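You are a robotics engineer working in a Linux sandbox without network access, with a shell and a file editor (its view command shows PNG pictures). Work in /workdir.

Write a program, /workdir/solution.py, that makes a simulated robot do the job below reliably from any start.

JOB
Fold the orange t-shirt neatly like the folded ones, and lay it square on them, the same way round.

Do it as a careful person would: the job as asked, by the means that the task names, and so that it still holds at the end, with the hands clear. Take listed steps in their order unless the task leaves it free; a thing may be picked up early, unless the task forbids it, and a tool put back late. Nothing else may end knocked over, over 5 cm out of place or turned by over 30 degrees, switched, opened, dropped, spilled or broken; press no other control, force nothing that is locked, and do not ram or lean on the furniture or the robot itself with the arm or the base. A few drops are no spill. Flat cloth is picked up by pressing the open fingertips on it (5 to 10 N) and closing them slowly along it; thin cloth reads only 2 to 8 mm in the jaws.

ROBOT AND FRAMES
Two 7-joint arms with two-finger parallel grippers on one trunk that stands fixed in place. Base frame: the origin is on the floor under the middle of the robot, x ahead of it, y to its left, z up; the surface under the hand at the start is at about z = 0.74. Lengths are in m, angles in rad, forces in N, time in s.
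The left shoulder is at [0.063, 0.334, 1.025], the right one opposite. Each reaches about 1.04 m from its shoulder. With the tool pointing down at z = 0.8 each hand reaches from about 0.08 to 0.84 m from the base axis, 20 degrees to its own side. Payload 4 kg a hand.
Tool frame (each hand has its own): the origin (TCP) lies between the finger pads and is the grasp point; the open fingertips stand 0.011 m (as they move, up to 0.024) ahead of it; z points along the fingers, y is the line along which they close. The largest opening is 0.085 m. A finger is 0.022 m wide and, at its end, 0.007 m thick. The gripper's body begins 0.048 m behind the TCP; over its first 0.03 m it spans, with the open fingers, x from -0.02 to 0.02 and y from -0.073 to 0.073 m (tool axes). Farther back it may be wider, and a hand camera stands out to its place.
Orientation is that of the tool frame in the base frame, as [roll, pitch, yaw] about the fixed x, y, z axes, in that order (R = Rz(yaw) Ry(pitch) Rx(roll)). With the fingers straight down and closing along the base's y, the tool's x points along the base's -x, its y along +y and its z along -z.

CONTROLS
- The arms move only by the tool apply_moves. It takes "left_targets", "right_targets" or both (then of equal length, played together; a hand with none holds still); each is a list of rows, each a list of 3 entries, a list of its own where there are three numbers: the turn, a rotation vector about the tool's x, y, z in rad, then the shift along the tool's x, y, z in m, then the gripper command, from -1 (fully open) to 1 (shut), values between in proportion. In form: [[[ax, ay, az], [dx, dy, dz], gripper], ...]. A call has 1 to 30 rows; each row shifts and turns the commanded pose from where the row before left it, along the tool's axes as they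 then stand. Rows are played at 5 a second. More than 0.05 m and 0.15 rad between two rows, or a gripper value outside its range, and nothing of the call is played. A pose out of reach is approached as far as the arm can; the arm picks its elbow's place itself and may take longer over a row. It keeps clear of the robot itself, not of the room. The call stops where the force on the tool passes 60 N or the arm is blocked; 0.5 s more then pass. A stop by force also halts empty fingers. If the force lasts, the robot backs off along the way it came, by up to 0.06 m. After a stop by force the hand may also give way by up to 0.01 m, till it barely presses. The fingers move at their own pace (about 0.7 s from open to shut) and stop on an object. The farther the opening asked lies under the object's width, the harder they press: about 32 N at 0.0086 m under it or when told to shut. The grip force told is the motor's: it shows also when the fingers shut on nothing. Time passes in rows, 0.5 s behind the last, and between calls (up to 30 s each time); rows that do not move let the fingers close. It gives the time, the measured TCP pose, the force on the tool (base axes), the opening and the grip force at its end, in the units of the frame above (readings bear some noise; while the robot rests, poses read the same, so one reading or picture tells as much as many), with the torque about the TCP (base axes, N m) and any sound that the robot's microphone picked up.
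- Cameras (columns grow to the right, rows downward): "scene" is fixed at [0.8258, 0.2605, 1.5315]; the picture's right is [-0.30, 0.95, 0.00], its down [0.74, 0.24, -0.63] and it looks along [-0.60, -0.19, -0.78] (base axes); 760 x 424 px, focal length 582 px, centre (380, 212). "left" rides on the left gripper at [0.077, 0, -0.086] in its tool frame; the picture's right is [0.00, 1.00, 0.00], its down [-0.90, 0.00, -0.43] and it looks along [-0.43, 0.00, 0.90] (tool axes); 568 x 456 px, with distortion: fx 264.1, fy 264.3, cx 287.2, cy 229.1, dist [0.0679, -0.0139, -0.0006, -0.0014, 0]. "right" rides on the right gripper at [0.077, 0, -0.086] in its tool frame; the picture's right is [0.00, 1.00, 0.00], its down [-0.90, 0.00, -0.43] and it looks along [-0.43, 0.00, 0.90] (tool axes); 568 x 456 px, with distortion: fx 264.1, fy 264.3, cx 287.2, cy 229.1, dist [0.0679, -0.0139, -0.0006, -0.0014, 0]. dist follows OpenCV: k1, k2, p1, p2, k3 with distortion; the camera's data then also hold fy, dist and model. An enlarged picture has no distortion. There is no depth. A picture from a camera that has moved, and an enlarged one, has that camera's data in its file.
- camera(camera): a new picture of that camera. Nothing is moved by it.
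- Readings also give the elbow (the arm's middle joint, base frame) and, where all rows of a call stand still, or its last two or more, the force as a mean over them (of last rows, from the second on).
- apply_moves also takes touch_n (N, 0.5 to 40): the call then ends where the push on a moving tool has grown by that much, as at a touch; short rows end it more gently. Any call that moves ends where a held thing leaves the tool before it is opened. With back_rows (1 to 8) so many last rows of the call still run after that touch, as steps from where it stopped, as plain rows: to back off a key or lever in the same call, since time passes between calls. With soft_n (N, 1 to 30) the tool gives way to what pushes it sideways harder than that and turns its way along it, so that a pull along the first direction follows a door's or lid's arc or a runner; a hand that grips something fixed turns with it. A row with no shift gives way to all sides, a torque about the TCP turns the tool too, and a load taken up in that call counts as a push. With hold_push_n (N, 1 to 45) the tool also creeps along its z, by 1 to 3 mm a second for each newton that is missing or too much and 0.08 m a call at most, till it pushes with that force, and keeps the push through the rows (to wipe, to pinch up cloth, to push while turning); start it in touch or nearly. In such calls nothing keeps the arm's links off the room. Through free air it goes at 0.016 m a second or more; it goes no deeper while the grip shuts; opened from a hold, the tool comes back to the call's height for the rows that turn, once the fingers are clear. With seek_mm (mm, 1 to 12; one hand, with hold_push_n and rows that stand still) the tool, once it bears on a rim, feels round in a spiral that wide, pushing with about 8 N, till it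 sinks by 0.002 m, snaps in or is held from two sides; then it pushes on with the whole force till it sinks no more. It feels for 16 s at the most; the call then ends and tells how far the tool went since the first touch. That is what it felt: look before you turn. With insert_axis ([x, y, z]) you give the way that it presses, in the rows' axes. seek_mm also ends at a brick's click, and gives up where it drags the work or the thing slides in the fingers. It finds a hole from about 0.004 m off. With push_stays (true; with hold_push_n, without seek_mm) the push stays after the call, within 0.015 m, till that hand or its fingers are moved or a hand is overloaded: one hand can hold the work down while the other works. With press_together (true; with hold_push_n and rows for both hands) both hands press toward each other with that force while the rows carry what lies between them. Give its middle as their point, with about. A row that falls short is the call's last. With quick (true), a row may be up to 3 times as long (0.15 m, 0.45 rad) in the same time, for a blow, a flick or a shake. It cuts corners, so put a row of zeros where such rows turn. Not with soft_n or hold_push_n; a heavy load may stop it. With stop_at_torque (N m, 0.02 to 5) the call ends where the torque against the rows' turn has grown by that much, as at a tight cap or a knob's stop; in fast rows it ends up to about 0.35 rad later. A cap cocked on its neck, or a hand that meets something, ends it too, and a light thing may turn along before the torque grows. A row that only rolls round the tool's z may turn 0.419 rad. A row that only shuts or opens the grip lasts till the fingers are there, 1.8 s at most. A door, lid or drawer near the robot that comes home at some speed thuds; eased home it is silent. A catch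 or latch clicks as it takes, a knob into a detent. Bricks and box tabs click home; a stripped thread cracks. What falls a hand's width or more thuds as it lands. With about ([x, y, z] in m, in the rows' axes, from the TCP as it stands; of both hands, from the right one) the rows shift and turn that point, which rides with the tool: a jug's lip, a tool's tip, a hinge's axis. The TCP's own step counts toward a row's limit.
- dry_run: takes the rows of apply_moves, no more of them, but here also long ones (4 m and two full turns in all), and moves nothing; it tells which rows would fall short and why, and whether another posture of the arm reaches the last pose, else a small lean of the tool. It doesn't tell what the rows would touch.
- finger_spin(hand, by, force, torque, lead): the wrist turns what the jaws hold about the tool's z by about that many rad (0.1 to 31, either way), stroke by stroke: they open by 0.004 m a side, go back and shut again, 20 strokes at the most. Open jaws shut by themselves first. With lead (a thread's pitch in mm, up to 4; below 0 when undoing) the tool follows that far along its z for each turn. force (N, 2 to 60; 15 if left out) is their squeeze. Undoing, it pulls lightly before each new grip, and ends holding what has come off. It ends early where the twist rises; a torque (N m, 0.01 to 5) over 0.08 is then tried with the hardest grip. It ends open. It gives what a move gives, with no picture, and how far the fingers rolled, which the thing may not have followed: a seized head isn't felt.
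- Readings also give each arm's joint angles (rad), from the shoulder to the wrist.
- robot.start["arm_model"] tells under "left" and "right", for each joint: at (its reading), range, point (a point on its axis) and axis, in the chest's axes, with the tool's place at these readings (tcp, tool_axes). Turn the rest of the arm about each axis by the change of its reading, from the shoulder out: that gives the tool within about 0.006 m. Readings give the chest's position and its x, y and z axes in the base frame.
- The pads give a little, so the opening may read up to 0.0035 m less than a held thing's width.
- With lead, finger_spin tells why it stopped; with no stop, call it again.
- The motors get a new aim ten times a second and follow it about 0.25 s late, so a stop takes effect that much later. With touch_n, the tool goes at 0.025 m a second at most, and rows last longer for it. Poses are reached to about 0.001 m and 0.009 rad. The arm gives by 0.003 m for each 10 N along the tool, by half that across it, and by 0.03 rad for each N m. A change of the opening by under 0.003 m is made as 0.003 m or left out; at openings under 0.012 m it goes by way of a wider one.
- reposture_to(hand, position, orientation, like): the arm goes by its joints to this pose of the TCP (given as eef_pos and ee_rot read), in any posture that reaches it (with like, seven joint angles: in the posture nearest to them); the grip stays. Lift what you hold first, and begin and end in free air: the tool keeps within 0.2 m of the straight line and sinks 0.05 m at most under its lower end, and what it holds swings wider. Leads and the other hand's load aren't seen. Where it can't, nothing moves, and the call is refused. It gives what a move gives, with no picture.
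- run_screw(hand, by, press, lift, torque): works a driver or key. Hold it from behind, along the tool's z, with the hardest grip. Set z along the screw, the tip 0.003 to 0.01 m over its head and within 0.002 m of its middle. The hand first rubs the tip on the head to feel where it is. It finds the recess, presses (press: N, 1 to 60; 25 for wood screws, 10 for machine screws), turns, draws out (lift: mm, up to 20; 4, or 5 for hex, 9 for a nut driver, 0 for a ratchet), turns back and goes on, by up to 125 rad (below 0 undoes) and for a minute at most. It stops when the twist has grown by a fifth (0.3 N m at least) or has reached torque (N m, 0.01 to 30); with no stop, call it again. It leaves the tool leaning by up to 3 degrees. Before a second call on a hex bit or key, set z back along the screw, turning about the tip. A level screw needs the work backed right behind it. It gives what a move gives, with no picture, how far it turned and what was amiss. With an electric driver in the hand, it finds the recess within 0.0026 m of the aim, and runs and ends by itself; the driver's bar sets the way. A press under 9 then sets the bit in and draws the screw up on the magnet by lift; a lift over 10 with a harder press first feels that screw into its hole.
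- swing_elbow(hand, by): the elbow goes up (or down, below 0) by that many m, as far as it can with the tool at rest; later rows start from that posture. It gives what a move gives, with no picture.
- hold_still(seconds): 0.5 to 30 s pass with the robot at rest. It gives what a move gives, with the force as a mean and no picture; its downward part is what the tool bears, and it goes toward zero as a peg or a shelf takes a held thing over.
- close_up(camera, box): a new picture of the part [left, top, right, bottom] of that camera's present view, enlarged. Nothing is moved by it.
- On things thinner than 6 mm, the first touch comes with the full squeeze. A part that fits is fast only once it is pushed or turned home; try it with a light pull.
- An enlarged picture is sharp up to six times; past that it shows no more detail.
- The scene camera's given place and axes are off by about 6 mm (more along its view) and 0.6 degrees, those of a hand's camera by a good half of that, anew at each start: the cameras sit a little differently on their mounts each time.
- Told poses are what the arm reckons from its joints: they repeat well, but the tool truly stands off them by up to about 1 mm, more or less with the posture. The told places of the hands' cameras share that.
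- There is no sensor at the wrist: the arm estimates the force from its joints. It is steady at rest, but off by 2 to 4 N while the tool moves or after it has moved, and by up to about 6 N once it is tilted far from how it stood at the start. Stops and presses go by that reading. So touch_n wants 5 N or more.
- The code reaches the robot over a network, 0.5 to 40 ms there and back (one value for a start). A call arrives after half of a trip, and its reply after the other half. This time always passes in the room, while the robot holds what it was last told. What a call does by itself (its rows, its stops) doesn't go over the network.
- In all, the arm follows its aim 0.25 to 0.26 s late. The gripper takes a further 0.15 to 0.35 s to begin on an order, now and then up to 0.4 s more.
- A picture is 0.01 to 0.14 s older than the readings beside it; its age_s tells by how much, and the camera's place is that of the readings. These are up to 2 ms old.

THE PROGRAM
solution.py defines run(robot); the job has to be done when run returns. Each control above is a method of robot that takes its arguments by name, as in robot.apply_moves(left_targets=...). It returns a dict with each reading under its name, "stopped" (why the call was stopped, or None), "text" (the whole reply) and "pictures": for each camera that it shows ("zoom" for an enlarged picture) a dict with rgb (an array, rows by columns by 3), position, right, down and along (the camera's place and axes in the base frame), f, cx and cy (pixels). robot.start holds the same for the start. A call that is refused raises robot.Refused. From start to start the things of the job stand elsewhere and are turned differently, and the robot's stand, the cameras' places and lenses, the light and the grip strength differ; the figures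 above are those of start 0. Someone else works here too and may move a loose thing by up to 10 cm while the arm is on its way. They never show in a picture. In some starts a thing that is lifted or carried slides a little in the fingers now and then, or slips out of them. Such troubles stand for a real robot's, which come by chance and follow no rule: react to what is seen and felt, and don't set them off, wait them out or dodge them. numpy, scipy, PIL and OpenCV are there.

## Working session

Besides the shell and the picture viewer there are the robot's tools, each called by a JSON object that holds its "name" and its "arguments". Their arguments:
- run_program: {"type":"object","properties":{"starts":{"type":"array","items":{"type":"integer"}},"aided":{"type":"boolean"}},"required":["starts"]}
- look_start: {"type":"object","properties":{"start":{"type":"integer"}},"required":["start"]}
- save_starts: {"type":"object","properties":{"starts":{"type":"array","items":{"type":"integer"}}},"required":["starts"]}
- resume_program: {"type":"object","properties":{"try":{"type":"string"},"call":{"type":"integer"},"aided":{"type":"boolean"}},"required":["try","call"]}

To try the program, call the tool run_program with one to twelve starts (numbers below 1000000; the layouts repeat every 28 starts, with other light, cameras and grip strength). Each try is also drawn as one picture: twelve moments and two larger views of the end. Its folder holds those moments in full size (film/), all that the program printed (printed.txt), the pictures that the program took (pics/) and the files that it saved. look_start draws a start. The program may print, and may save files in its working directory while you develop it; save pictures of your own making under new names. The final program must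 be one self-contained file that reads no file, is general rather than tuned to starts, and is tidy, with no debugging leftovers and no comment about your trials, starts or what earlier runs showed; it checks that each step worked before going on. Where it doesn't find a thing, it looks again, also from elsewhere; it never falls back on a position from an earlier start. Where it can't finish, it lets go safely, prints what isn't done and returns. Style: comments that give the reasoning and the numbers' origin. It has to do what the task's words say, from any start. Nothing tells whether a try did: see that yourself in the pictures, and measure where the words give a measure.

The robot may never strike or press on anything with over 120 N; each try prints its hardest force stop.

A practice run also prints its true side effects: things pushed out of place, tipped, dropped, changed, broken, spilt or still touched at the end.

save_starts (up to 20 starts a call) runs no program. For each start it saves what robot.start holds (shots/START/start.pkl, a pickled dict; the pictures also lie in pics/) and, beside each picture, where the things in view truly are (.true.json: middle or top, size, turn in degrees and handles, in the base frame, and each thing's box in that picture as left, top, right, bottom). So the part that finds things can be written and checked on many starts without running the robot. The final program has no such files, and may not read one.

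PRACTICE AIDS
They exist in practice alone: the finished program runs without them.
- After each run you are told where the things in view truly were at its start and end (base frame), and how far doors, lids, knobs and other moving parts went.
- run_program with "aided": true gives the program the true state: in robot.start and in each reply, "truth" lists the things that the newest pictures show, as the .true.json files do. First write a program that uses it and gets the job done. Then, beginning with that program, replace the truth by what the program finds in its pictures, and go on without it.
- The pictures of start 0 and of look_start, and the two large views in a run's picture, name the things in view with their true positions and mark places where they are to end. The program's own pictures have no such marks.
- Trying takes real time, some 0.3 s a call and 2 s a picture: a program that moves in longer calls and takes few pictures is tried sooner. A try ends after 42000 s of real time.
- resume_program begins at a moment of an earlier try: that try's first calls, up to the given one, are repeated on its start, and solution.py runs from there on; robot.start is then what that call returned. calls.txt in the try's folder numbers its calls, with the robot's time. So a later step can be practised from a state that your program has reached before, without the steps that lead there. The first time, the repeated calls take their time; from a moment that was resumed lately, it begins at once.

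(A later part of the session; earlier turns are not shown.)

```bash
cd /workdir; sed -n '331,$p' dev/src/d_job.py
```

```text
        gathered = sum(max(0.0, self.arms.reading[hand + "_gripper_width"] - 0.0035) for hand in HANDS) * 0.011 / 0.0014
        half = (np.clip(np.linalg.norm(hem), SHIRT_WIDTH - 0.12, SHIRT_WIDTH - 0.055) - min(gathered, 0.03)) / 2
        turns = {hand: tool(self.grasps[hand].yaw - np.clip(azimuth_of(hem) - 90, -30, 30)) for hand in HANDS}
        line = Frame((0, self.lane(0.28)), 0)

        def at(x, height):
            return self.abreast(Frame(line.point(x, 0), 0), half, TABLE + height, turns)
        # The collar is to land so far out that the hem stays on the table after a last drag of
        # 0.06. What the reach lacks, a swing makes up: the collar goes on by about 0.35 s times
        # the speed at which the hands stop.
        hang, drag = SHIRT_LENGTH + 0.025, 0.06
        landing = self.near + SHIRT_LENGTH + drag
        turning = self.farthest(line, min(landing - 0.05, self.far - 0.11), half, TABLE + hang, turns)
        step = np.clip((landing - 0.12 - turning) / 0.35 * 0.2, Arms.ROW_SHIFT, 0.09)
        landing = min(landing, turning + 0.35 * step / 0.2)
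        self.carry(at(min(GRID[self.shirt][:, 0].min() + 0.1, turning - 0.3), 0.3), at(turning - 0.3, hang))
        self.carry(at(turning, hang), at(turning, hang), at(turning - 0.04, hang - 0.17), step=step)
        # At these distances from the collar the hanging part is taut enough to leave no pleat.
        # The hands stay 0.22 from the robot's middle; what is slack then falls over the table's edge.
        self.carry(*(at(max(landing - back, 0.22), height)
                     for back, height in ((0.46, 0.33), (drag + 0.57, 0.2), (drag + 0.66, 0.025))))
        self.let_go()
        self.shirt_y = line.origin[1]

    def double(self):
        """Lift the shirt at the cross fold and lay it down again with its lower half underneath."""
        def plan():
            frame = self.flat_frame()
            if not frame:
                raise Trouble("the shirt does not lie flat")
            # From the collar's farther tip, as the other one may lie turned under.
            ahead, left = frame.local(GRID[self.shirt])
            fold = Frame(frame.point(ahead[abs(left) < 0.1].max() - self.pile.length, 0), frame.heading)
            points, grasps = fold.point(np.linspace(-0.025, 0.025, 6), 0), {}
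            for hand in HANDS:
                way = SIDE[hand] * fold.left
                edges = self.view.edge(self.shirt, points, way)
                edge = np.nanmedian(edges) if np.isfinite(edges).any() else SHIRT_WIDTH / 2 - 0.02
                grasps[hand] = Grasp(hand, fold.origin + (edge - 0.018) * way, azimuth_of(way))
            return grasps
        self.lead = direction(180)
        self.take(plan, LIGHT_PINCH)
        left, right = (self.grasps[hand].xy for hand in HANDS)
        fold, half = Frame((left + right) / 2, azimuth_of(left - right) - 90), np.linalg.norm(left - right) / 2 + 0.002
        turns = {hand: tool(self.grasps[hand].yaw - fold.heading) for hand in HANDS}
        # Beside the pile. Where that is too far left for the right hand, the right flap may lie on the
        # pile, as long as the open fingers have 0.06 between it and the fold line.
        line = Frame((0, min(self.lane(0.26, -0.05), self.lane(self.pile.width / 2 + 0.06, 0.37))), 0)
        hang, end = TABLE + self.pile.length + 0.06, self.near + 0.08
        start = self.farthest(line, end + 0.40, half, hang, turns)

        def at(frame, ahead, z):
            return self.abreast(Frame(frame.point(ahead, 0), frame.heading), half, z, turns)
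        # Both halves hang free, and the hands stop gently, so that they don't swing. Then the hands
        # draw back about as fast as they sink, and the cloth stays where it touches.
        self.carry(at(fold, 0.01, TABLE + 0.1), at(fold, 0.04, hang - 0.05),
                   *(at(line, start - before, hang) for before in (0.03, 0.01, 0, 0)))
        self.carry(*(at(line, min(start, end + before), TABLE + height)
                     for before, height in ((0.38, 0.37), (0.31, 0.28), (0.23, 0.2), (0.06, 0.06), (0, 0.02))))
        self.let_go()
        self.shirt_y = line.origin[1]

    def path_onto_pile(self, grasps, line, length, side):
        """Three legs for the fold line on one side (1 left, -1 right): over the pile, down to the
        pile's opposite edge, and back to its own. Cloth that touches stays where it is while the hands
        go sideways as fast as they sink; so the shirt comes in hanging free, and both later legs run
        at 45 degrees."""
        pile, body = self.pile, self.pile.width
        flap = (SHIRT_WIDTH - body) / 2 + SLEEVE
        middle, edge = (Frame(pile.point(-length / 2, left), pile.heading) for left in (0, -side * body / 2))
        # The first fold is as wide as it is high, and the way back draws it in; so the flap goes 0.015
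        # farther out, and 0.035 more at the near end, which the cross fold stiffens.
        over, near_over = 0.015, 0.035
        clear, first = pile.top + body + flap + 0.01, side * (flap - over)
        legs = ([(line, -side * 0.04, TABLE + 0.13), (line, -side * 0.095 - 0.055, clear - 0.1),
                 (middle, body / 2 + 0.025, clear), *((edge, first + before, clear) for before in (0.03, 0.01, 0))],
                [(edge, side * (across - over), pile.top + body + up)
                 for across, up in ((flap - 0.01, flap - 0.01), (0.08, 0.08), (0.01, 0.01), (0, -0.02))],
                [(edge, side * across, pile.top + height) for across, height in (
                    (0.02, body - 0.035), (0.11, body - 0.115), (0.18, body - 0.195), (body - 0.025, 0.022))])

        def stop_at(x, y, z, heading, leaning):
            stop, other = {}, None
            hanging, high = np.clip((z - pile.top - 0.03) / np.array([0.1, 0.2]), 0, 1)
            outward = -side * (1 - leaning) * high * near_over
            for (hand, grasp), taut, sag, out in zip(grasps.items(), (0.003, -0.003), (0.01, 0.0), (0.0, outward)):
                # A hand that leant forward has pinched with the near corner of its fingertips.
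                corner = TIP_HALF_WIDTH * np.clip(grasp.turn[:2, 2] @ line.ahead / 0.25, -1, 1)
                xy = Frame((x, y), heading).point(line.local(grasp.xy)[0] + taut + (1 - leaning) * corner, out)
                turn = tool(grasp.yaw + heading - line.heading, leaning * grasp.lean)
                # A near hand that tips forward by 15 degrees pleats the cross fold; so it reaches across by rolling.
                aside = bearing(hand, xy) - heading
                toward = heading + 90 * np.sign(aside) if other is not None and abs(aside) > 35 else None
                position, turn = carry_pose(hand, xy, z, turn, pile.top + 0.02, other, toward)
                # From jaws that are rolled level, the stiff end stands out that much by itself.
                position[:2] -= out * turn[2, 1] ** 2 * pile.left
                # The shirt must hang square. The far end, which bears the sleeves, sags by 0.01; and where
                # the jaws are rolled by 30 degrees or more, the way round the lower finger takes 0.015.
                rolled = min(1.0, 2 * abs(turn[2, 1]))
                stop[hand] = position + UP * hanging * (sag - 0.015 * rolled), turn
                other = arm_points(hand, *stop[hand])
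            return stop
        # The hands straighten up on their way to the pile, where the arms have more room.
        # A hand's lean must suit every place on the way, so the stops lie 0.08 apart at most.
        last, path = None, []
        for leg in legs:
            path.append([])
            for frame, left, z in leg:
                station = np.array([*frame.point(0, left), z, frame.heading, frame is line])
                last = station if last is None else last
                count = int(np.linalg.norm((station - last)[:3]) / 0.08) + 1
                path[-1] += [stop_at(*between) for between in np.linspace(last, station, count + 1)[1:]]
                last = station
        return path

    def fold_onto_pile(self):
        """Hang the doubled shirt by one of its long fold lines and lay it on the pile in a zigzag.
        The hands stand in line; of both fold lines and both orders of the hands, the easiest is taken."""
        legs, failed = None, list(self.ways_tried)

        def plan():
            nonlocal legs
            doubled = self.doubled_frame()
            if not doubled:
                raise Trouble("the shirt does not lie doubled")
            frame, length = doubled
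            options = []
            for side, (far, near) in product((1, -1), (HANDS[::-1], HANDS)):
                line = Frame(frame.point(0, side * (self.pile.width / 2 + 0.003)), frame.heading)
                # The far pinch must take the lower half too, which ends at the hem.
                shoulder = self.view.edge(self.shirt, line.origin[None], line.ahead)[0]
                far_end = np.nanmin([shoulder, SHIRT_LENGTH - length - 0.006])
                grasps = {far: Grasp(far, line.point(far_end - 0.03, 0), line.heading)}
                above = arm_points(far, *grasps[far].pose(0.06))
                grasps[near] = Grasp(near, line.point(0.022, 0), line.heading, other=above)
                if any(self.pile.covers(grasp.xy, 0.045) for grasp in grasps.values()):
                    continue
                path = self.path_onto_pile(grasps, line, length, side)
                excess = max(max(strain(far, *stop[far]), strain(near, *stop[near], arm_points(far, *stop[far])))
                             for leg in path for stop in leg)
                # At the pile's right edge the left hand would lean low over the shirt, so that way
                # costs more; a way that has failed comes last.
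                cost = excess + sum(grasp.cost for grasp in grasps.values())
                cost += 0.055 * (side == -1) + 0.1 * failed.count((side, far))
                options.append((cost, grasps, path, (side, far)))
            if not options:
                raise Trouble("the shirt lies too far on the pile to be pinched")
            _, grasps, legs, way = min(options, key=lambda option: option[0])
            self.ways_tried.append(way)
            self.lead = way[0] * self.pile.left
            return grasps
        self.take(plan, FULL_PINCH)
        self.carry(*legs[0])
        for leg in legs[1:]:
            self.carry(*leg, step=0.03)
        self.let_go()

    # ---- the order of the steps, with their checks

    def check_packet(self):
        """Seen from above, nothing may lie over 0.025 outside the pile (pictures add 0.003), and the collar
        must be in the middle; 0.025 inside the pile's edges the cloth must now be a shirt's thickness higher."""
        pile, pictures = self.pile, self.pile_pictures(self.pile.origin)
        mask = TopView(pictures, pile.top + 0.015).patch_at(pile.origin)
        if mask is None or np.any(mask & ~polygon_mask(pile.corners(0.028))):
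            raise Trouble("the shirt lies on the pile, but stands out over its edges")
        if abs(pile.local(find_collar(mask, pile.heading)[1])[1]) > 0.035:
            raise Trouble("the shirt lies on the pile, but its collar is not in the middle")
        inner = pile.width / 2 - 0.025
        strips = ((-inner, 0.024 - inner), (inner - 0.024, inner))
        if min(height_of(pictures, pile.patch((-0.14, 0.1), strip)) for strip in strips) < pile.top + 0.01:
            raise Trouble("the shirt lies on the pile, but does not cover it")

    def do(self):
        """Before each step, look whether the last one left the shirt as this one needs it. If not, or
        if the shirt was dropped, the round begins anew with spreading; four rounds are allowed for."""
        steps = (self.spread, self.lay_flat, self.double, self.fold_onto_pile)
        ready = (lambda: True, self.lies_spread, self.flat_frame, self.doubled_frame)
        self.survey()
        done, failed, again = 0, None, False
        for count in range(4 * len(steps)):
            if count:
                self.follow_pile()
            self.look()
            if not ready[done]():
                print(f"The shirt is not ready for {steps[done].__name__}.")
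                # Where it lies lengthwise but askew, its hem corners show, and laying it flat gets a second try.
                again = done == 2 and not again and np.ptp(GRID[self.shirt][:, 0]) > 0.8 * SHIRT_LENGTH
                done = 1 if again else 0
            step, self.lifted = steps[done], False
            try:
                step()
                done, failed = done + 1, None
            except Trouble as trouble:
                print(f"In {step.__name__}: {trouble}.")
                self.put_down()
                # A shirt that wasn't lifted lies as it did, and the step gets a second try.
                done, failed = 0 if self.lifted or failed == step else done, step
            if done == len(steps):
                return self.check_packet()
        raise Trouble("the shirt is not folded and not on the pile")

    def give_up(self):
        """Open both hands where they are, and lift them clear if they are low."""
        try:
            for height in (0.0, 0.0, 0.0, 0.1):
                self.arms.go({hand: (position + UP * height * (position[2] < TABLE + 0.2), turn, FULL_OPENING)
                              for hand, (position, turn, _) in self.arms.aim.items()})
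        except (Trouble, self.arms.robot.Refused) as trouble:
            print(f"The hands could not be lifted clear: {trouble}.")


def run(robot):
    job = Job(robot)
    try:
        job.do()
        print("The shirt lies folded on the pile.")
    except (Trouble, robot.Refused) as trouble:
        print(f"Not done: {trouble}.")
        job.give_up()
```

```bash
cd /workdir; cat dev/doub2.py; cat dev/wid.py; cat dev/fin2.py; cat dev/meas.py; cat dev/build.sh; cat dev/hooks.py | head -150
```

```text
# doub2.py RUN K [starts]: the K-th look (1 heap, 2 spread, 3 flat, 4 doubled) of runs without a log
import sys,re
exec(open('/workdir/dev/meas.py').read().split("out=[]")[0])
out=[]; K=int(sys.argv[2])
for d in sorted(glob.glob(f'/workdir/runs/{sys.argv[1]}_start*'),key=lambda d:int(d.split('start')[1])):
    s=int(d.split('start')[1])
    if len(sys.argv)>3 and str(s) not in sys.argv[3:]: continue
    P=truth_pile(s); pile=Pile(P['centre'][:2],P['yaw']+90,0.356,0.276,0.773)
    pl=calibrated([load(f) for f in sorted(glob.glob(d+'/pics/*left.png'))])
    i=len(pl)-4*(5-K); ps=pl[i:i+3]
    j=Job.__new__(Job); j.pile=pile; j.view=TopView(ps,pile=pile); j.shirt=j.view.patches()[0]; j.near=0.2
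    if K==4:
        fr,length=j.doubled_frame(); txt='%.3f h %.1f'%(length,fr.heading); c=Frame(fr.point(0.18,0),fr.heading); im,px=fine(ps,c,CLOTH+0.004,0.0015,0.25,0.38)
        sh=j.view.edge(j.shirt,fr.point(0,np.array([0.141,-0.141])),fr.ahead); txt+=' sh %.3f %.3f'%tuple(sh)
        for l in (0.141,-0.141): cv2.polylines(im,[px(fr.point(np.array([0.022,min(sh[0],0.674-length)-0.03]),l))],False,(0,255,255),1)
    else:
        c=Frame(GRID[j.shirt].mean(0),0); im,px=fine(ps,c,CLOTH,0.002,0.42,0.40); txt=''
    print(s,txt); im=np.clip(im*(200/np.percentile(im[...,0],85)),0,255).astype(np.uint8); out.append(label(im,f'{s} '+txt))
save('p.jpg',tile(out,4 if K<4 else 3))
import sys,re
exec(open('/workdir/dev/meas.py').read().split("out=[]")[0])
for run in sys.argv[1:]:
 for d in sorted(glob.glob(f'/workdir/runs/{run}_start*'),key=lambda d:int(d.split('start')[1])):
    s=int(d.split('start')[1]); T=open(d+'/log.txt').read() if os.path.exists(d+'/log.txt') else ''
    fs=sorted(glob.glob(d+'/pics/*left.png'))
    if len(fs)<22: continue
    P=truth_pile(s); pile=Pile(P['centre'][:2],P['yaw']+90,0.356,0.276,0.773)
    pl=calibrated([load(f) for f in fs]); i0=6 if run<'039' else 8
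    def job(K):
        j=Job.__new__(Job); j.pile=pile; ps=pl[i0+4*(K-1):][:3]; j.view=TopView(ps,pile=pile); j.shirt=j.view.patches()[0]; j.near=0.2; return j
    try:
        j=job(3); fr=j.flat_frame(); e=lambda a,sd:np.nanmedian(j.view.edge(j.shirt,fr.point(np.linspace(a-0.02,a+0.02,5),0),sd*fr.left))
        sh=j.view.edge(j.shirt,fr.point(0,np.array([0.141,-0.141])),fr.ahead)
        o=f"{run} {s} L{s%28:2} flat h {fr.heading:4.1f} edges {e(-.356,1)*1e3:.0f} {e(-.356,-1)*1e3:.0f} w {(e(-.356,1)+e(-.356,-1))*1e3:.0f} sh {sh[0]*1e3:.0f} {sh[1]*1e3:.0f}"
        j=job(4); fr,length=j.doubled_frame(); sh=j.view.edge(j.shirt,fr.point(0,np.array([0.141,-0.141])),fr.ahead)-length
        o+=f" | doubled h {fr.heading:4.1f} edges {e(.035,1)*1e3:.0f} {e(.035,-1)*1e3:.0f} w {(e(.035,1)+e(.035,-1))*1e3:.0f} sh {sh[0]*1e3:.0f} {sh[1]*1e3:.0f} diff {(sh[1]-sh[0])*1e3:3.0f}"
    except Exception as x: print(run,s,'err',x); continue
    if T:
        L=T[T.index('>> double'):T.index('>> fold_onto_pile')]; ls=[l for l in L.split('\n') if 'w=0.00' in l]
        o+=' | '+' '.join(re.findall(r'w=([0-9.]*)',ls[0]))+' Fy '+' '.join(x.split(',')[1] for x in re.findall(r'F=\[(.*?)\]',ls[1]))+' w '+' '.join(re.findall(r'w=([0-9.]*)',ls[-1]))
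    print(o)
# fin2.py RUN [starts]: the packet from above (two last right pictures), with the true pile box (no log needed)
import sys,re
exec(open('/workdir/dev/fin.py').read().split("if __name__")[0])
out=[]
for d in sorted(glob.glob(f'/workdir/runs/{sys.argv[1]}_start*'),key=lambda d:int(d.split('start')[1])):
    s=int(d.split('start')[1])
    if len(sys.argv)>2 and str(s) not in sys.argv[2:]: continue
    P=truth_pile(s); pile=Pile(P['centre'][:2],P['yaw']+90,0.372,0.286,0.779)
    r=[load(f) for f in sorted(glob.glob(d+'/pics/*right.png'))[-2:]]
    im,px=fine(r,pile,0.795)
    im=np.clip(im*(200/np.percentile(im[...,0],80)),0,255).astype(np.uint8)
    cv2.polylines(im,[px(pile.corners())],True,(0,255,255),1)
    out.append(label(im,f'{s} ({s%28})'))
save('p.jpg',tile(out,4))
# meas.py RUN [starts]: packet outline against the pile's (same calibrated camera), in mm, in the true pile's frame
import sys,re
exec(open('/workdir/dev/fin.py').read().split("if __name__")[0])
def axes(p): return np.array([p['right'],p['down'],p['along']]).T
def calibrated(ps):
    eye=np.mean([p['position'] for p in ps[1:3]],0); spins=rotation(UP,[-60,60])
    shift=np.linalg.solve((spins[1]-spins[0])[:2,:2],shift_between(ps[1:3],eye[:2]))
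    off=axes(ps[1]).T@(-spins[0]@[*shift,0])
    return [{**p,'position':np.array(p['position'])+axes(p)@off} for p in ps]
def prof(ps,pile,z):
    v=TopView(ps,z); m=max(v.patches(),key=lambda m:(m&polygon_mask(pile.corners())).sum())
    a=np.arange(-0.15,0.131,0.01); l=np.arange(-0.11,0.111,0.01)
    L=v.edge(m,pile.point(a,0),pile.left); R=v.edge(m,pile.point(a,0),-pile.left); B=v.edge(m,pile.point(0,l),-pile.ahead)
    c=pile.local(find_collar(m,pile.heading)[1]); return L*1e3,R*1e3,B*1e3,np.array(c)*1e3,m
out=[]
if __name__=='__main__':
  for d in sorted(glob.glob(f'/workdir/runs/{sys.argv[1]}_start*'),key=lambda d:int(d.split('start')[1])):
    s=int(d.split('start')[1])
    if len(sys.argv)>2 and str(s) not in sys.argv[2:]: continue
    P=truth_pile(s); pile=Pile(P['centre'][:2],P['yaw']+90,0.372,0.286,0.779)
    ps=calibrated([load(f) for f in sorted(glob.glob(d+'/pics/*right.png'))])
    L0,R0,B0,c0,m0=prof(ps[8:10],pile,0.777); L,R,B,c,m=prof(ps[-2:],pile,0.792)
    f=lambda x:'%4.0f[%4.0f %4.0f]'%(np.nanmedian(x),np.nanmin(x),np.nanmax(x))
    dist=ndimage.distance_transform_edt(~m0)*CELL*1e3
    print(s,'pile L %.0f R %.0f B %.0f F %.0f'%(np.nanmedian(L0),np.nanmedian(R0),np.nanmedian(B0),c0[0]),'| out L',f(L-L0),'R',f(R-R0),'B',f(B-B0),'collar %4.0f %4.0f'%tuple(c-c0),'| w %.0f l %.0f'%(np.nanmedian(L+R)-np.nanmedian(L0+R0),np.nanmedian(B)+c[0]-np.nanmedian(B0)-c0[0]),'max out %.0f'%dist[m].max())
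    im,px=fine(ps[-2:],pile,0.792); im=np.clip(im*(200/np.percentile(im[...,0],80)),0,255).astype(np.uint8)
    cv2.polylines(im,[px(places(contour_of(m0)))],True,(0,255,255),1); out.append(label(im,f'{s} ({s%28})'))
  save('p.jpg',tile(out,4))
#!/bin/bash
cd /workdir; cat dev/src/[a-z]_*.py > dev/final.py
sed "s/^\( *\)options.append((cost, grasps, path, (side, far)))/&\n\1LOG('   option', side, far, round(cost, 3), round(excess, 3), [(round(g.excess, 3), round(g.yaw), g.lean) for g in grasps.values()], round(length, 3), round(frame.heading, 1), round(shoulder, 3))/" dev/final.py | cat - dev/hooks.py dev/devrun.py ${1:-dev/var.py} > solution.py


# ================= development hooks =================
import time as _time, pickle as _pickle
_T0 = _time.time()
def LOG(*a):
    with open('log.txt', 'a') as f: print(*a, file=f)
class Logged:
    def __init__(self, robot):
        self._r = robot; self.start = robot.start; self.Refused = robot.Refused; self.n = 0; self.lastT = None
    def __getattr__(self, name):
        fn = getattr(self._r, name)
        def call(**kw):
            self.n += 1
            try: r = fn(**kw)
            except self.Refused as e:
                LOG('REFUSED', name, str(e)[:200]); raise
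            if name in ('camera', 'close_up'): LOG(f'#{self.n} {name} {kw["camera"]}'); return r
            extra = [l[:200] for l in r["text"].split("\n") if not l.startswith(("time:", "left_", "right_", "chest")) and "joints allow" not in l]
            n = len(kw.get('left_targets') or kw.get('right_targets') or [])
            LOG(f"#{self.n} [{_time.time()-_T0:5.0f}s] t={r['time']} {name[:5]}{n}", *[f"{h[0]} {np.round(r[h+'_eef_pos'],3).tolist()} w={r[h+'_gripper_width']} F={np.round(r[h+'_ft_force'],1).tolist()}" for h in HANDS], extra or '')
            LOG('       J', *[np.round(r[h+'_joint angles'],2).tolist() for h in HANDS])
            for t in r.get('truth', []) or []:
                if isinstance(t, dict) and t['name'] == 'orange t-shirt':
                    s = str({k: v for k, v in t.items() if k not in ('name', 'box')})
                    if s != self.lastT: LOG('       T', s)
                    self.lastT = s
            return r
        return call
IDS = {0: [0.8258, 0.2605, 1.5315], 1: [0.6479, 0.6174, 1.2846], 2: [0.9334, -0.0858, 1.3889], 3: [0.8486, -0.0703, 1.4157], 4: [0.8846, 0.1993, 1.3932], 5: [0.8543, 0.3874, 1.3026], 6: [0.9449, -0.1682, 1.3278], 7: [0.9678, -0.1361, 1.3455], 8: [0.8452, 0.3076, 1.4359], 9: [0.1201, -0.3737, 1.4048], 10: [0.7722, -0.2762, 1.435], 11: [0.6558, -0.3373, 1.3404], 12: [0.8667, -0.2659, 1.3509], 13: [0.7577, 0.3821, 1.4451], 14: [0.8978, -0.1532, 1.3711], 15: [0.8518, 0.0021, 1.5064], 16: [0.7939, 0.2441, 1.4439], 17: [0.8714, 0.2983, 1.3339], 18: [0.7764, -0.2526, 1.5277], 19: [0.1356, 0.799, 1.4776], 20: [0.0984, 0.2656, 1.5024], 21: [0.846, 0.1335, 1.3803], 22: [0.8311, 0.3033, 1.3656], 23: [0.8742, 0.1007, 1.3895], 24: [0.7723, 0.1186, 1.5125], 25: [0.9667, -0.1523, 1.3084], 26: [0.8919, 0.1399, 1.4427],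 27: [0.9261, 0.2455, 1.4113]}
def variant(robot):
    p = np.array(robot.start['pictures']['scene']['position'])
    return min(IDS, key=lambda k: np.linalg.norm(p - IDS[k]))
```

```bash
cd /workdir; python dev/doub2.py 043 3; cp v/p.jpg v/p3.jpg; python dev/doub2.py 043 4; cp v/p.jpg v/p4.jpg; python dev/doub2.py 043 2; cp v/p.jpg v/p2.jpg; python dev/wid.py 043
```

```text
5040 
5045 
5047 
5050 
5051 
5053 
5054 
5055 
5058 
5060 
5064 
5066 
5040 0.362 h 0.4 sh 0.323 0.337
5045 0.364 h -1.1 sh 0.324 0.336
5047 0.356 h 0.5 sh 0.321 0.328
5050 0.354 h 0.0 sh 0.318 0.327
5051 0.356 h 0.6 sh 0.324 0.327
5053 0.358 h -1.9 sh 0.307 0.336
5054 0.368 h 0.0 sh 0.329 0.340
5055 0.364 h 0.0 sh 0.327 0.335
5058 0.353 h -2.6 sh 0.302 0.329
5060 0.361 h 0.0 sh 0.329 0.334
5064 0.357 h 0.9 sh 0.324 0.330
5066 0.356 h -0.5 sh 0.319 0.335
5040 
5045 
5047 
5050 
5051 
5053 
5054 
5055 
5058 
5060 
5064 
5066 
043 5040 L 0 flat h -1.6 edges 233 231 w 463 sh -41 -30 | doubled h  0.4 edges 240 243 w 482 sh -39 -25 diff  14
043 5045 L 5 flat h  0.3 edges 236 232 w 467 sh -38 -31 | doubled h -1.1 edges 238 240 w 477 sh -41 -29 diff  12
043 5047 L 7 flat h  0.1 edges 236 235 w 470 sh -32 -31 | doubled h  0.5 edges 240 232 w 471 sh -36 -29 diff   7
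043 5050 L10 flat h -1.1 edges 242 239 w 480 sh -37 -30 | doubled h  0.0 edges 246 247 w 492 sh -36 -27 diff   9
043 5051 L11 flat h  0.6 edges 238 236 w 473 sh -36 -28 | doubled h  0.6 edges 247 nan w nan sh -33 -30 diff   3
043 5053 L13 flat h -0.4 edges 235 230 w 464 sh -36 -30 | doubled h -1.9 edges 218 260 w 477 sh -51 -22 diff  29
043 5054 L14 flat h -0.9 edges 236 231 w 466 sh -32 -31 | doubled h  0.0 edges 236 243 w 478 sh -39 -28 diff  11
043 5055 L15 flat h  4.0 edges 239 235 w 473 sh -34 -32 | doubled h  0.0 edges 234 nan w nan sh -37 -29 diff   8
043 5058 L18 flat h -1.1 edges 232 227 w 458 sh -43 -29 | doubled h -2.6 edges 220 251 w 470 sh -52 -25 diff  27
043 5060 L20 flat h  1.5 edges 240 239 w 478 sh -40 -23 | doubled h  0.0 edges 248 247 w 494 sh -32 -27 diff   5
043 5064 L24 flat h -0.0 edges 232 235 w 466 sh -36 -24 | doubled h  0.9 edges 247 240 w 486 sh -34 -28 diff   6
043 5066 L26 flat h -2.2 edges 236 234 w 469 sh -40 -27 | doubled h -0.5 edges 243 238 w 480 sh -37 -21 diff  16/workdir/dev/wid.py:13: RuntimeWarning: All-NaN slice encountered
  j=job(3); fr=j.flat_frame(); e=lambda a,sd:np.nanmedian(j.view.edge(j.shirt,fr.point(np.linspace(a-0.02,a+0.02,5),0),sd*fr.left))
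```

View /workdir/v/p3.jpg

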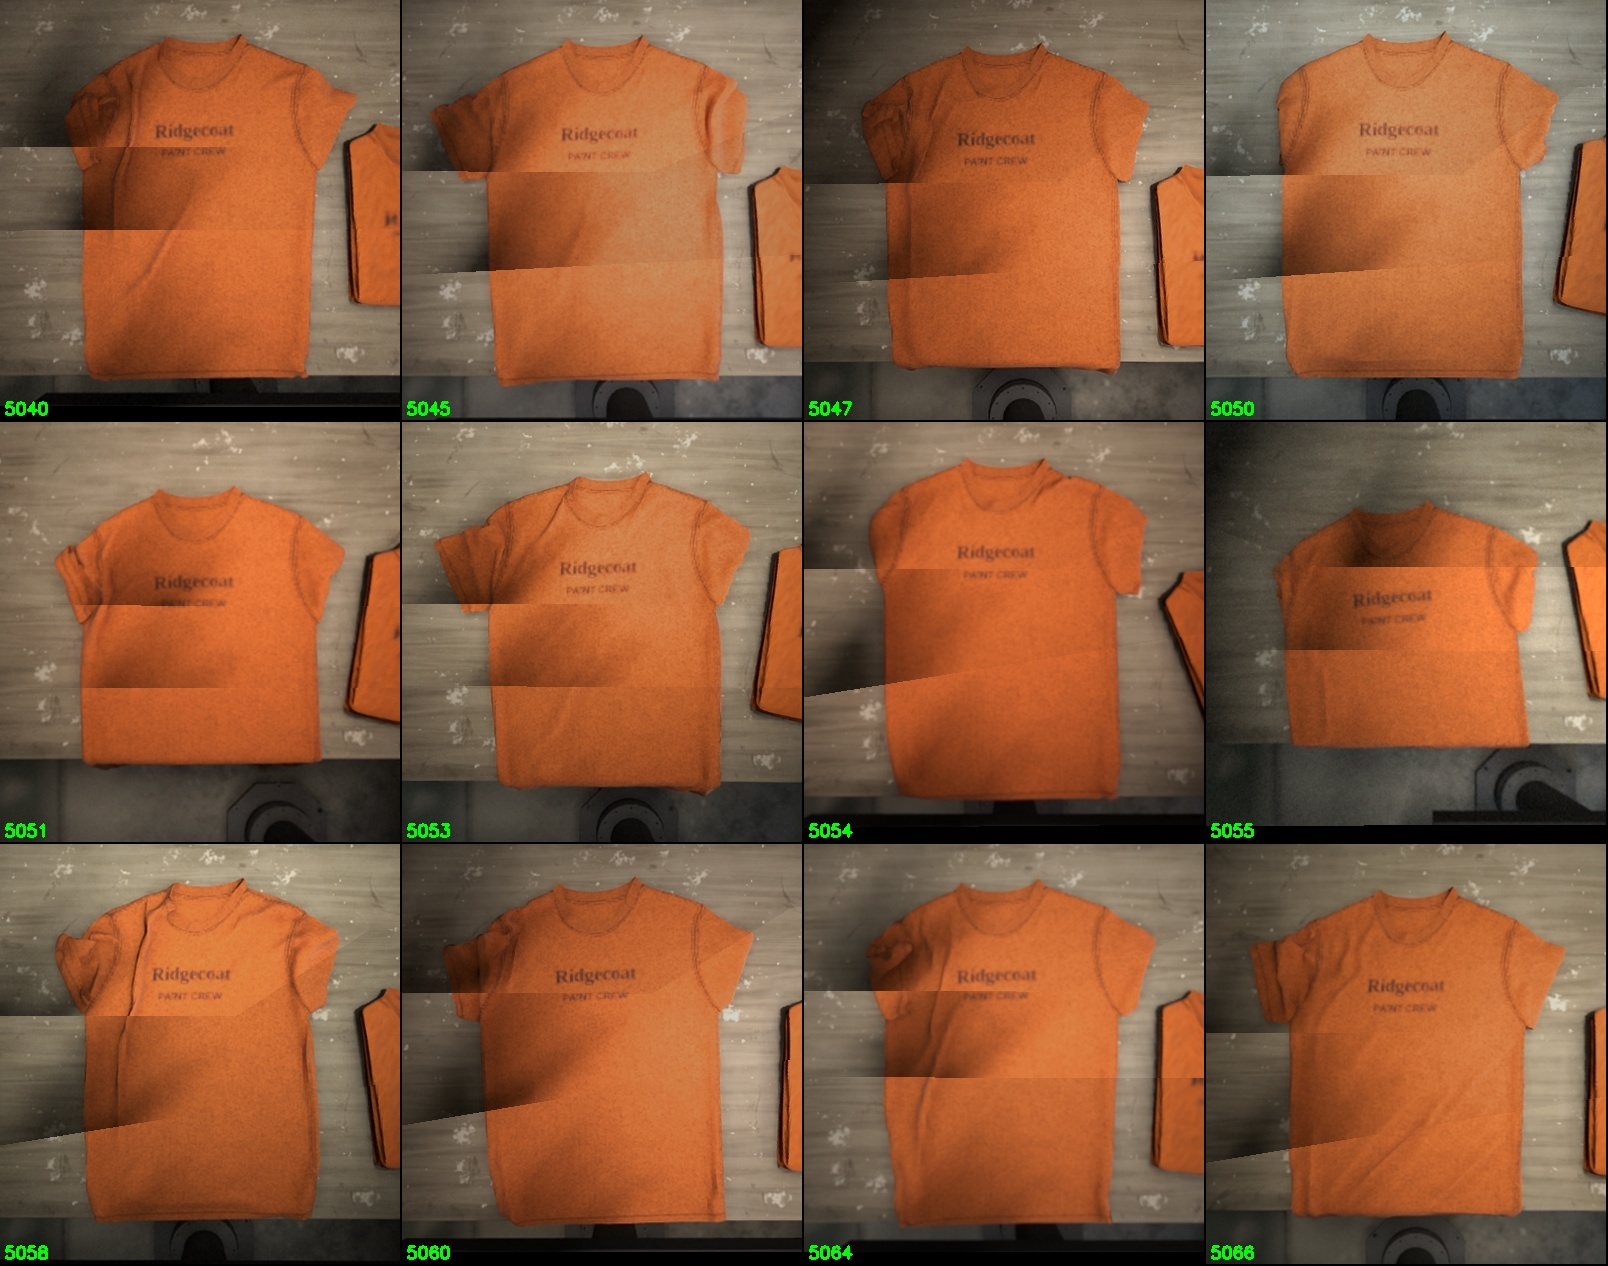

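View /workdir/v/p4.jpg

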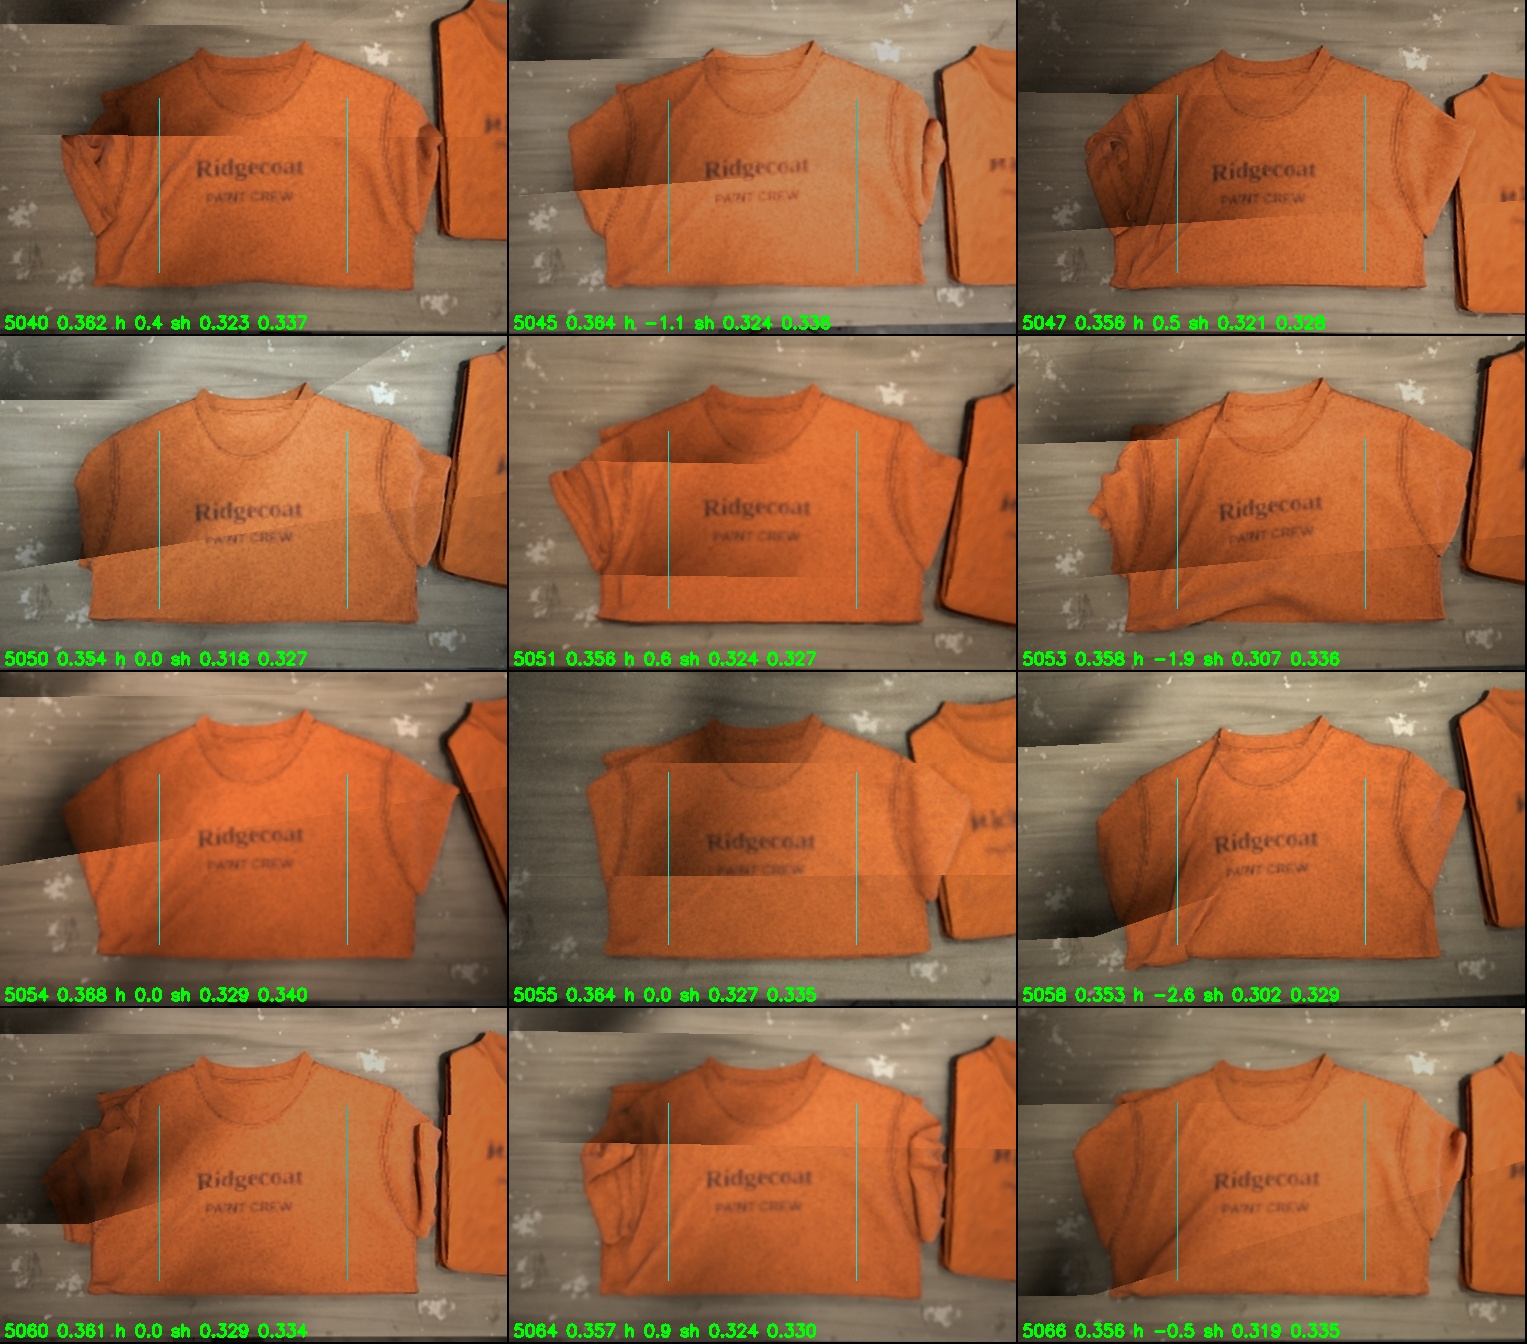

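View /workdir/v/p2.jpg

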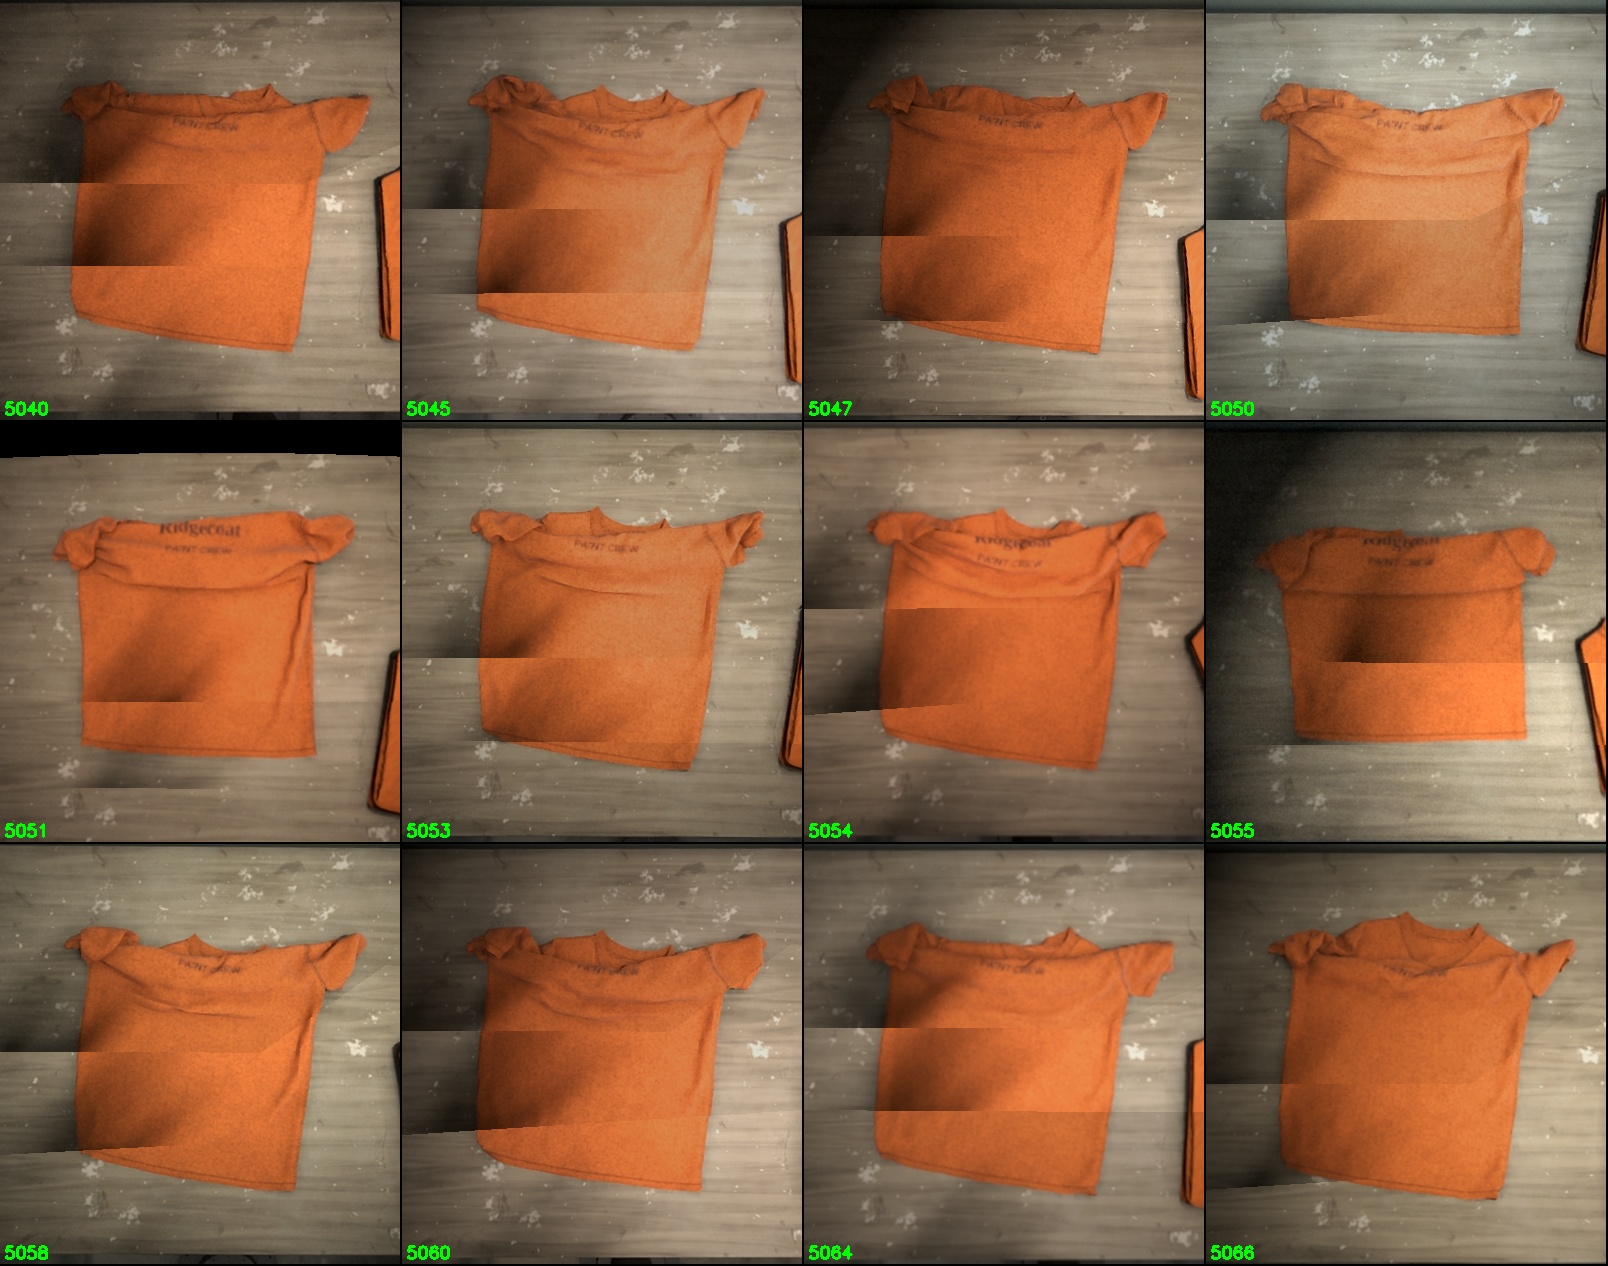

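```bash
cd /workdir; grep -l "slipped" runs/*/printed.txt runs/*/log.txt 2>/dev/null | sort | uniq; echo; for d in runs/042_start*; do echo $d; sed -n '/>> double/,/>> fold_onto/p' $d/log.txt | grep -v '^       [JT]' | grep 'w=0.00' | cut -c1-220; done | head -70
```

```text
runs/042_start4062
#101 [ 2267s] t=177.9 apply14 l [0.561, 0.335, 0.794] w=0.0042 F=[-0.6, -0.2, 0.2] r [0.572, -0.095, 0.793] w=0.0042 F=[-1.4, 0.1, 0.5] 
#102 [ 2450s] t=181.4 apply15 l [0.785, 0.305, 1.179] w=0.0042 F=[-1.4, -3.0, -0.2] r [0.786, -0.126, 1.179] w=0.0034 F=[-1.6, 2.9, 1.9] 
#104 [ 2644s] t=185.0 apply15 l [0.401, 0.305, 0.784] w=0.0042 F=[0.7, 0.5, 0.8] r [0.402, -0.129, 0.783] w=0.0034 F=[2.4, 0.7, 2.2] 
runs/042_start4064
#103 [ 2281s] t=189.0 apply14 l [0.543, 0.318, 0.795] w=0.0036 F=[2.4, -1.4, -1.7] r [0.543, -0.117, 0.794] w=0.0036 F=[0.7, 2.4, 1.8] 
#104 [ 2411s] t=192.4 apply14 l [0.693, 0.293, 1.179] w=0.0036 F=[1.0, -1.6, -2.2] r [0.69, -0.143, 1.181] w=0.0036 F=[0.6, 2.0, -0.4] 
#106 [ 2649s] t=196.0 apply15 l [0.301, 0.294, 0.785] w=0.0036 F=[3.5, -1.1, 0.7] r [0.301, -0.145, 0.782] w=0.0036 F=[1.9, 2.9, 1.0] 
runs/042_start4066
#101 [ 2164s] t=181.2 apply14 l [0.563, 0.383, 0.794] w=0.0048 F=[-1.4, -0.1, -1.8] r [0.567, -0.048, 0.794] w=0.0031 F=[-1.6, -0.3, 2.1] 
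#102 [ 2291s] t=184.6 apply14 l [0.742, 0.356, 1.178] w=0.0043 F=[-0.7, -0.8, -0.2] r [0.737, -0.077, 1.179] w=0.0031 F=[-1.0, -0.7, 1.7] 
#104 [ 2437s] t=188.2 apply15 l [0.348, 0.357, 0.785] w=0.0043 F=[-0.1, -0.3, -0.5] r [0.352, -0.077, 0.782] w=0.0031 F=[0.5, -0.9, 1.7] 
runs/042_start4071
#107 [ 2491s] t=203.9 apply14 l [0.58, 0.553, 0.795] w=0.004 F=[0.1, -1.1, 1.3] r [0.562, 0.119, 0.794] w=0.004 F=[-0.5, -0.2, 0.4] 
#108 [ 2673s] t=207.6 apply16 l [0.834, 0.547, 1.175] w=0.0036 F=[0.2, -1.4, -0.4] r [0.83, 0.104, 1.175] w=0.004 F=[-0.9, 1.0, -1.1] 
#110 [ 2856s] t=212.1 apply15 l [0.45, 0.543, 0.784] w=0.0036 F=[2.2, -1.4, 2.9] r [0.45, 0.103, 0.783] w=0.0036 F=[0.1, -1.4, 1.7] 
runs/042_start4072
#103 [ 2277s] t=189.3 apply14 l [0.55, 0.26, 0.794] w=0.0041 F=[-0.4, 1.3, -1.9] r [0.538, -0.171, 0.794] w=0.0028 F=[-0.1, 0.0, -1.0] 
#104 [ 2421s] t=193.4 apply14 l [0.693, 0.24, 1.18] w=0.0041 F=[0.0, 0.7, -2.7] r [0.69, -0.195, 1.181] w=0.0024 F=[-0.7, -0.3, 1.1] 
#106 [ 2634s] t=197.7 apply15 l [0.303, 0.242, 0.783] w=0.0041 F=[0.9, 0.6, 0.2] r [0.301, -0.197, 0.784] w=0.0024 F=[0.5, -1.1, 1.3] 
runs/042_start4074
#102 [ 2551s] t=183.5 apply14 l [0.561, 0.245, 0.794] w=0.0036 F=[-0.1, 0.5, -2.3] r [0.549, -0.186, 0.794] w=0.0039 F=[0.4, 0.4, 0.4] 
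#103 [ 2711s] t=187.2 apply14 l [0.695, 0.215, 1.178] w=0.0031 F=[1.2, -0.8, -5.0] r [0.694, -0.218, 1.178] w=0.0036 F=[-0.7, 0.1, -1.3] 
#105 [ 2864s] t=190.8 apply15 l [0.303, 0.218, 0.784] w=0.0031 F=[-1.3, -0.8, -2.4] r [0.303, -0.219, 0.783] w=0.0036 F=[2.8, 0.8, 0.1] 
runs/042_start4075
#104 [ 2758s] t=191.5 apply14 l [0.452, 0.731, 0.794] w=0.0045 F=[-0.6, -0.7, -1.7] r [0.47, 0.295, 0.796] w=0.0032 F=[0.3, 1.2, -4.2] 
#105 [ 2920s] t=195.7 apply18 l [0.786, 0.646, 1.177] w=0.0035 F=[-0.8, -2.2, -2.5] r [0.781, 0.196, 1.173] w=0.0032 F=[-0.4, 0.1, -0.2] 
#107 [ 3101s] t=200.1 apply15 l [0.4, 0.642, 0.784] w=0.0035 F=[0.5, -1.6, 0.4] r [0.403, 0.198, 0.782] w=0.0032 F=[-1.0, 0.9, -1.0] 
runs/042_start4078
#102 [ 2552s] t=188.3 apply14 l [0.606, 0.226, 0.794] w=0.0037 F=[0.2, -0.7, -1.7] r [0.602, -0.202, 0.794] w=0.0032 F=[0.0, -0.3, -1.8] 
#103 [ 2788s] t=191.8 apply14 l [0.738, 0.182, 1.176] w=0.0037 F=[0.0, -2.7, -2.4] r [0.736, -0.25, 1.176] w=0.0028 F=[-0.2, 0.5, -2.7] 
#105 [ 2955s] t=195.5 apply15 l [0.348, 0.183, 0.784] w=0.0037 F=[1.3, -1.6, -2.0] r [0.347, -0.251, 0.783] w=0.0028 F=[2.0, -1.2, -0.9] 
runs/042_start4079
#111 [ 2335s] t=210.0 apply14 l [0.491, 0.598, 0.794] w=0.0031 F=[0.8, -0.3, -0.7] r [0.486, 0.164, 0.794] w=0.0031 F=[0.0, 0.8, 2.6] 
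#112 [ 2468s] t=213.6 apply15 l [0.689, 0.58, 1.181] w=0.0031 F=[0.0, -0.4, -1.3] r [0.686, 0.142, 1.178] w=0.0031 F=[2.7, -0.5, -0.8] 
#114 [ 2649s] t=217.2 apply15 l [0.3, 0.576, 0.784] w=0.0031 F=[1.2, 0.0, -0.1] r [0.3, 0.143, 0.786] w=0.0031 F=[1.9, -0.4, 2.9] 
runs/042_start4082
#100 [ 2107s] t=179.9 apply14 l [0.549, 0.233, 0.794] w=0.0032 F=[1.8, 0.5, -0.9] r [0.544, -0.19, 0.794] w=0.0032 F=[-0.9, 0.2, -1.8] 
#101 [ 2234s] t=183.2 apply14 l [0.692, 0.196, 1.178] w=0.0032 F=[-1.5, 0.7, -1.1] r [0.692, -0.23, 1.178] w=0.0032 F=[-3.9, 2.1, -0.1] 
#103 [ 2372s] t=186.8 apply15 l [0.299, 0.195, 0.785] w=0.0032 F=[1.7, 1.2, -0.6] r [0.302, -0.235, 0.784] w=0.0032 F=[-0.3, 0.8, -1.6] 
runs/042_start4085
#103 [ 2258s] t=179.8 apply14 l [0.583, 0.356, 0.795] w=0.0041 F=[0.1, -0.1, -0.4] r [0.577, -0.076, 0.794] w=0.0032 F=[-0.6, 1.6, -0.6] 
#104 [ 2390s] t=183.4 apply15 l [0.788, 0.339, 1.178] w=0.0041 F=[-0.7, 0.7, -0.1] r [0.788, -0.097, 1.178] w=0.0032 F=[-1.1, 1.8, 0.0] 
#106 [ 2578s] t=187.0 apply15 l [0.402, 0.338, 0.784] w=0.0041 F=[-0.3, -1.0, 0.1] r [0.403, -0.096, 0.783] w=0.0032 F=[-0.2, 1.1, 0.2] 
runs/042_start4087
#102 [ 2254s] t=187.8 apply14 l [0.571, 0.38, 0.795] w=0.0036 F=[0.0, -0.4, 0.3] r [0.557, -0.047, 0.794] w=0.0036 F=[0.7, -0.8, -0.4] 
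#103 [ 2387s] t=191.1 apply14 l [0.739, 0.353, 1.176] w=0.0036 F=[0.5, -1.3, 0.0] r [0.736, -0.073, 1.178] w=0.0036 F=[-0.1, 0.5, 0.9] 
#105 [ 2566s] t=194.7 apply15 l [0.347, 0.353, 0.785] w=0.0036 F=[-0.1, 0.7, 0.5] r [0.348, -0.077, 0.784] w=0.0033 F=[1.0, -0.7, 0.3] 
```

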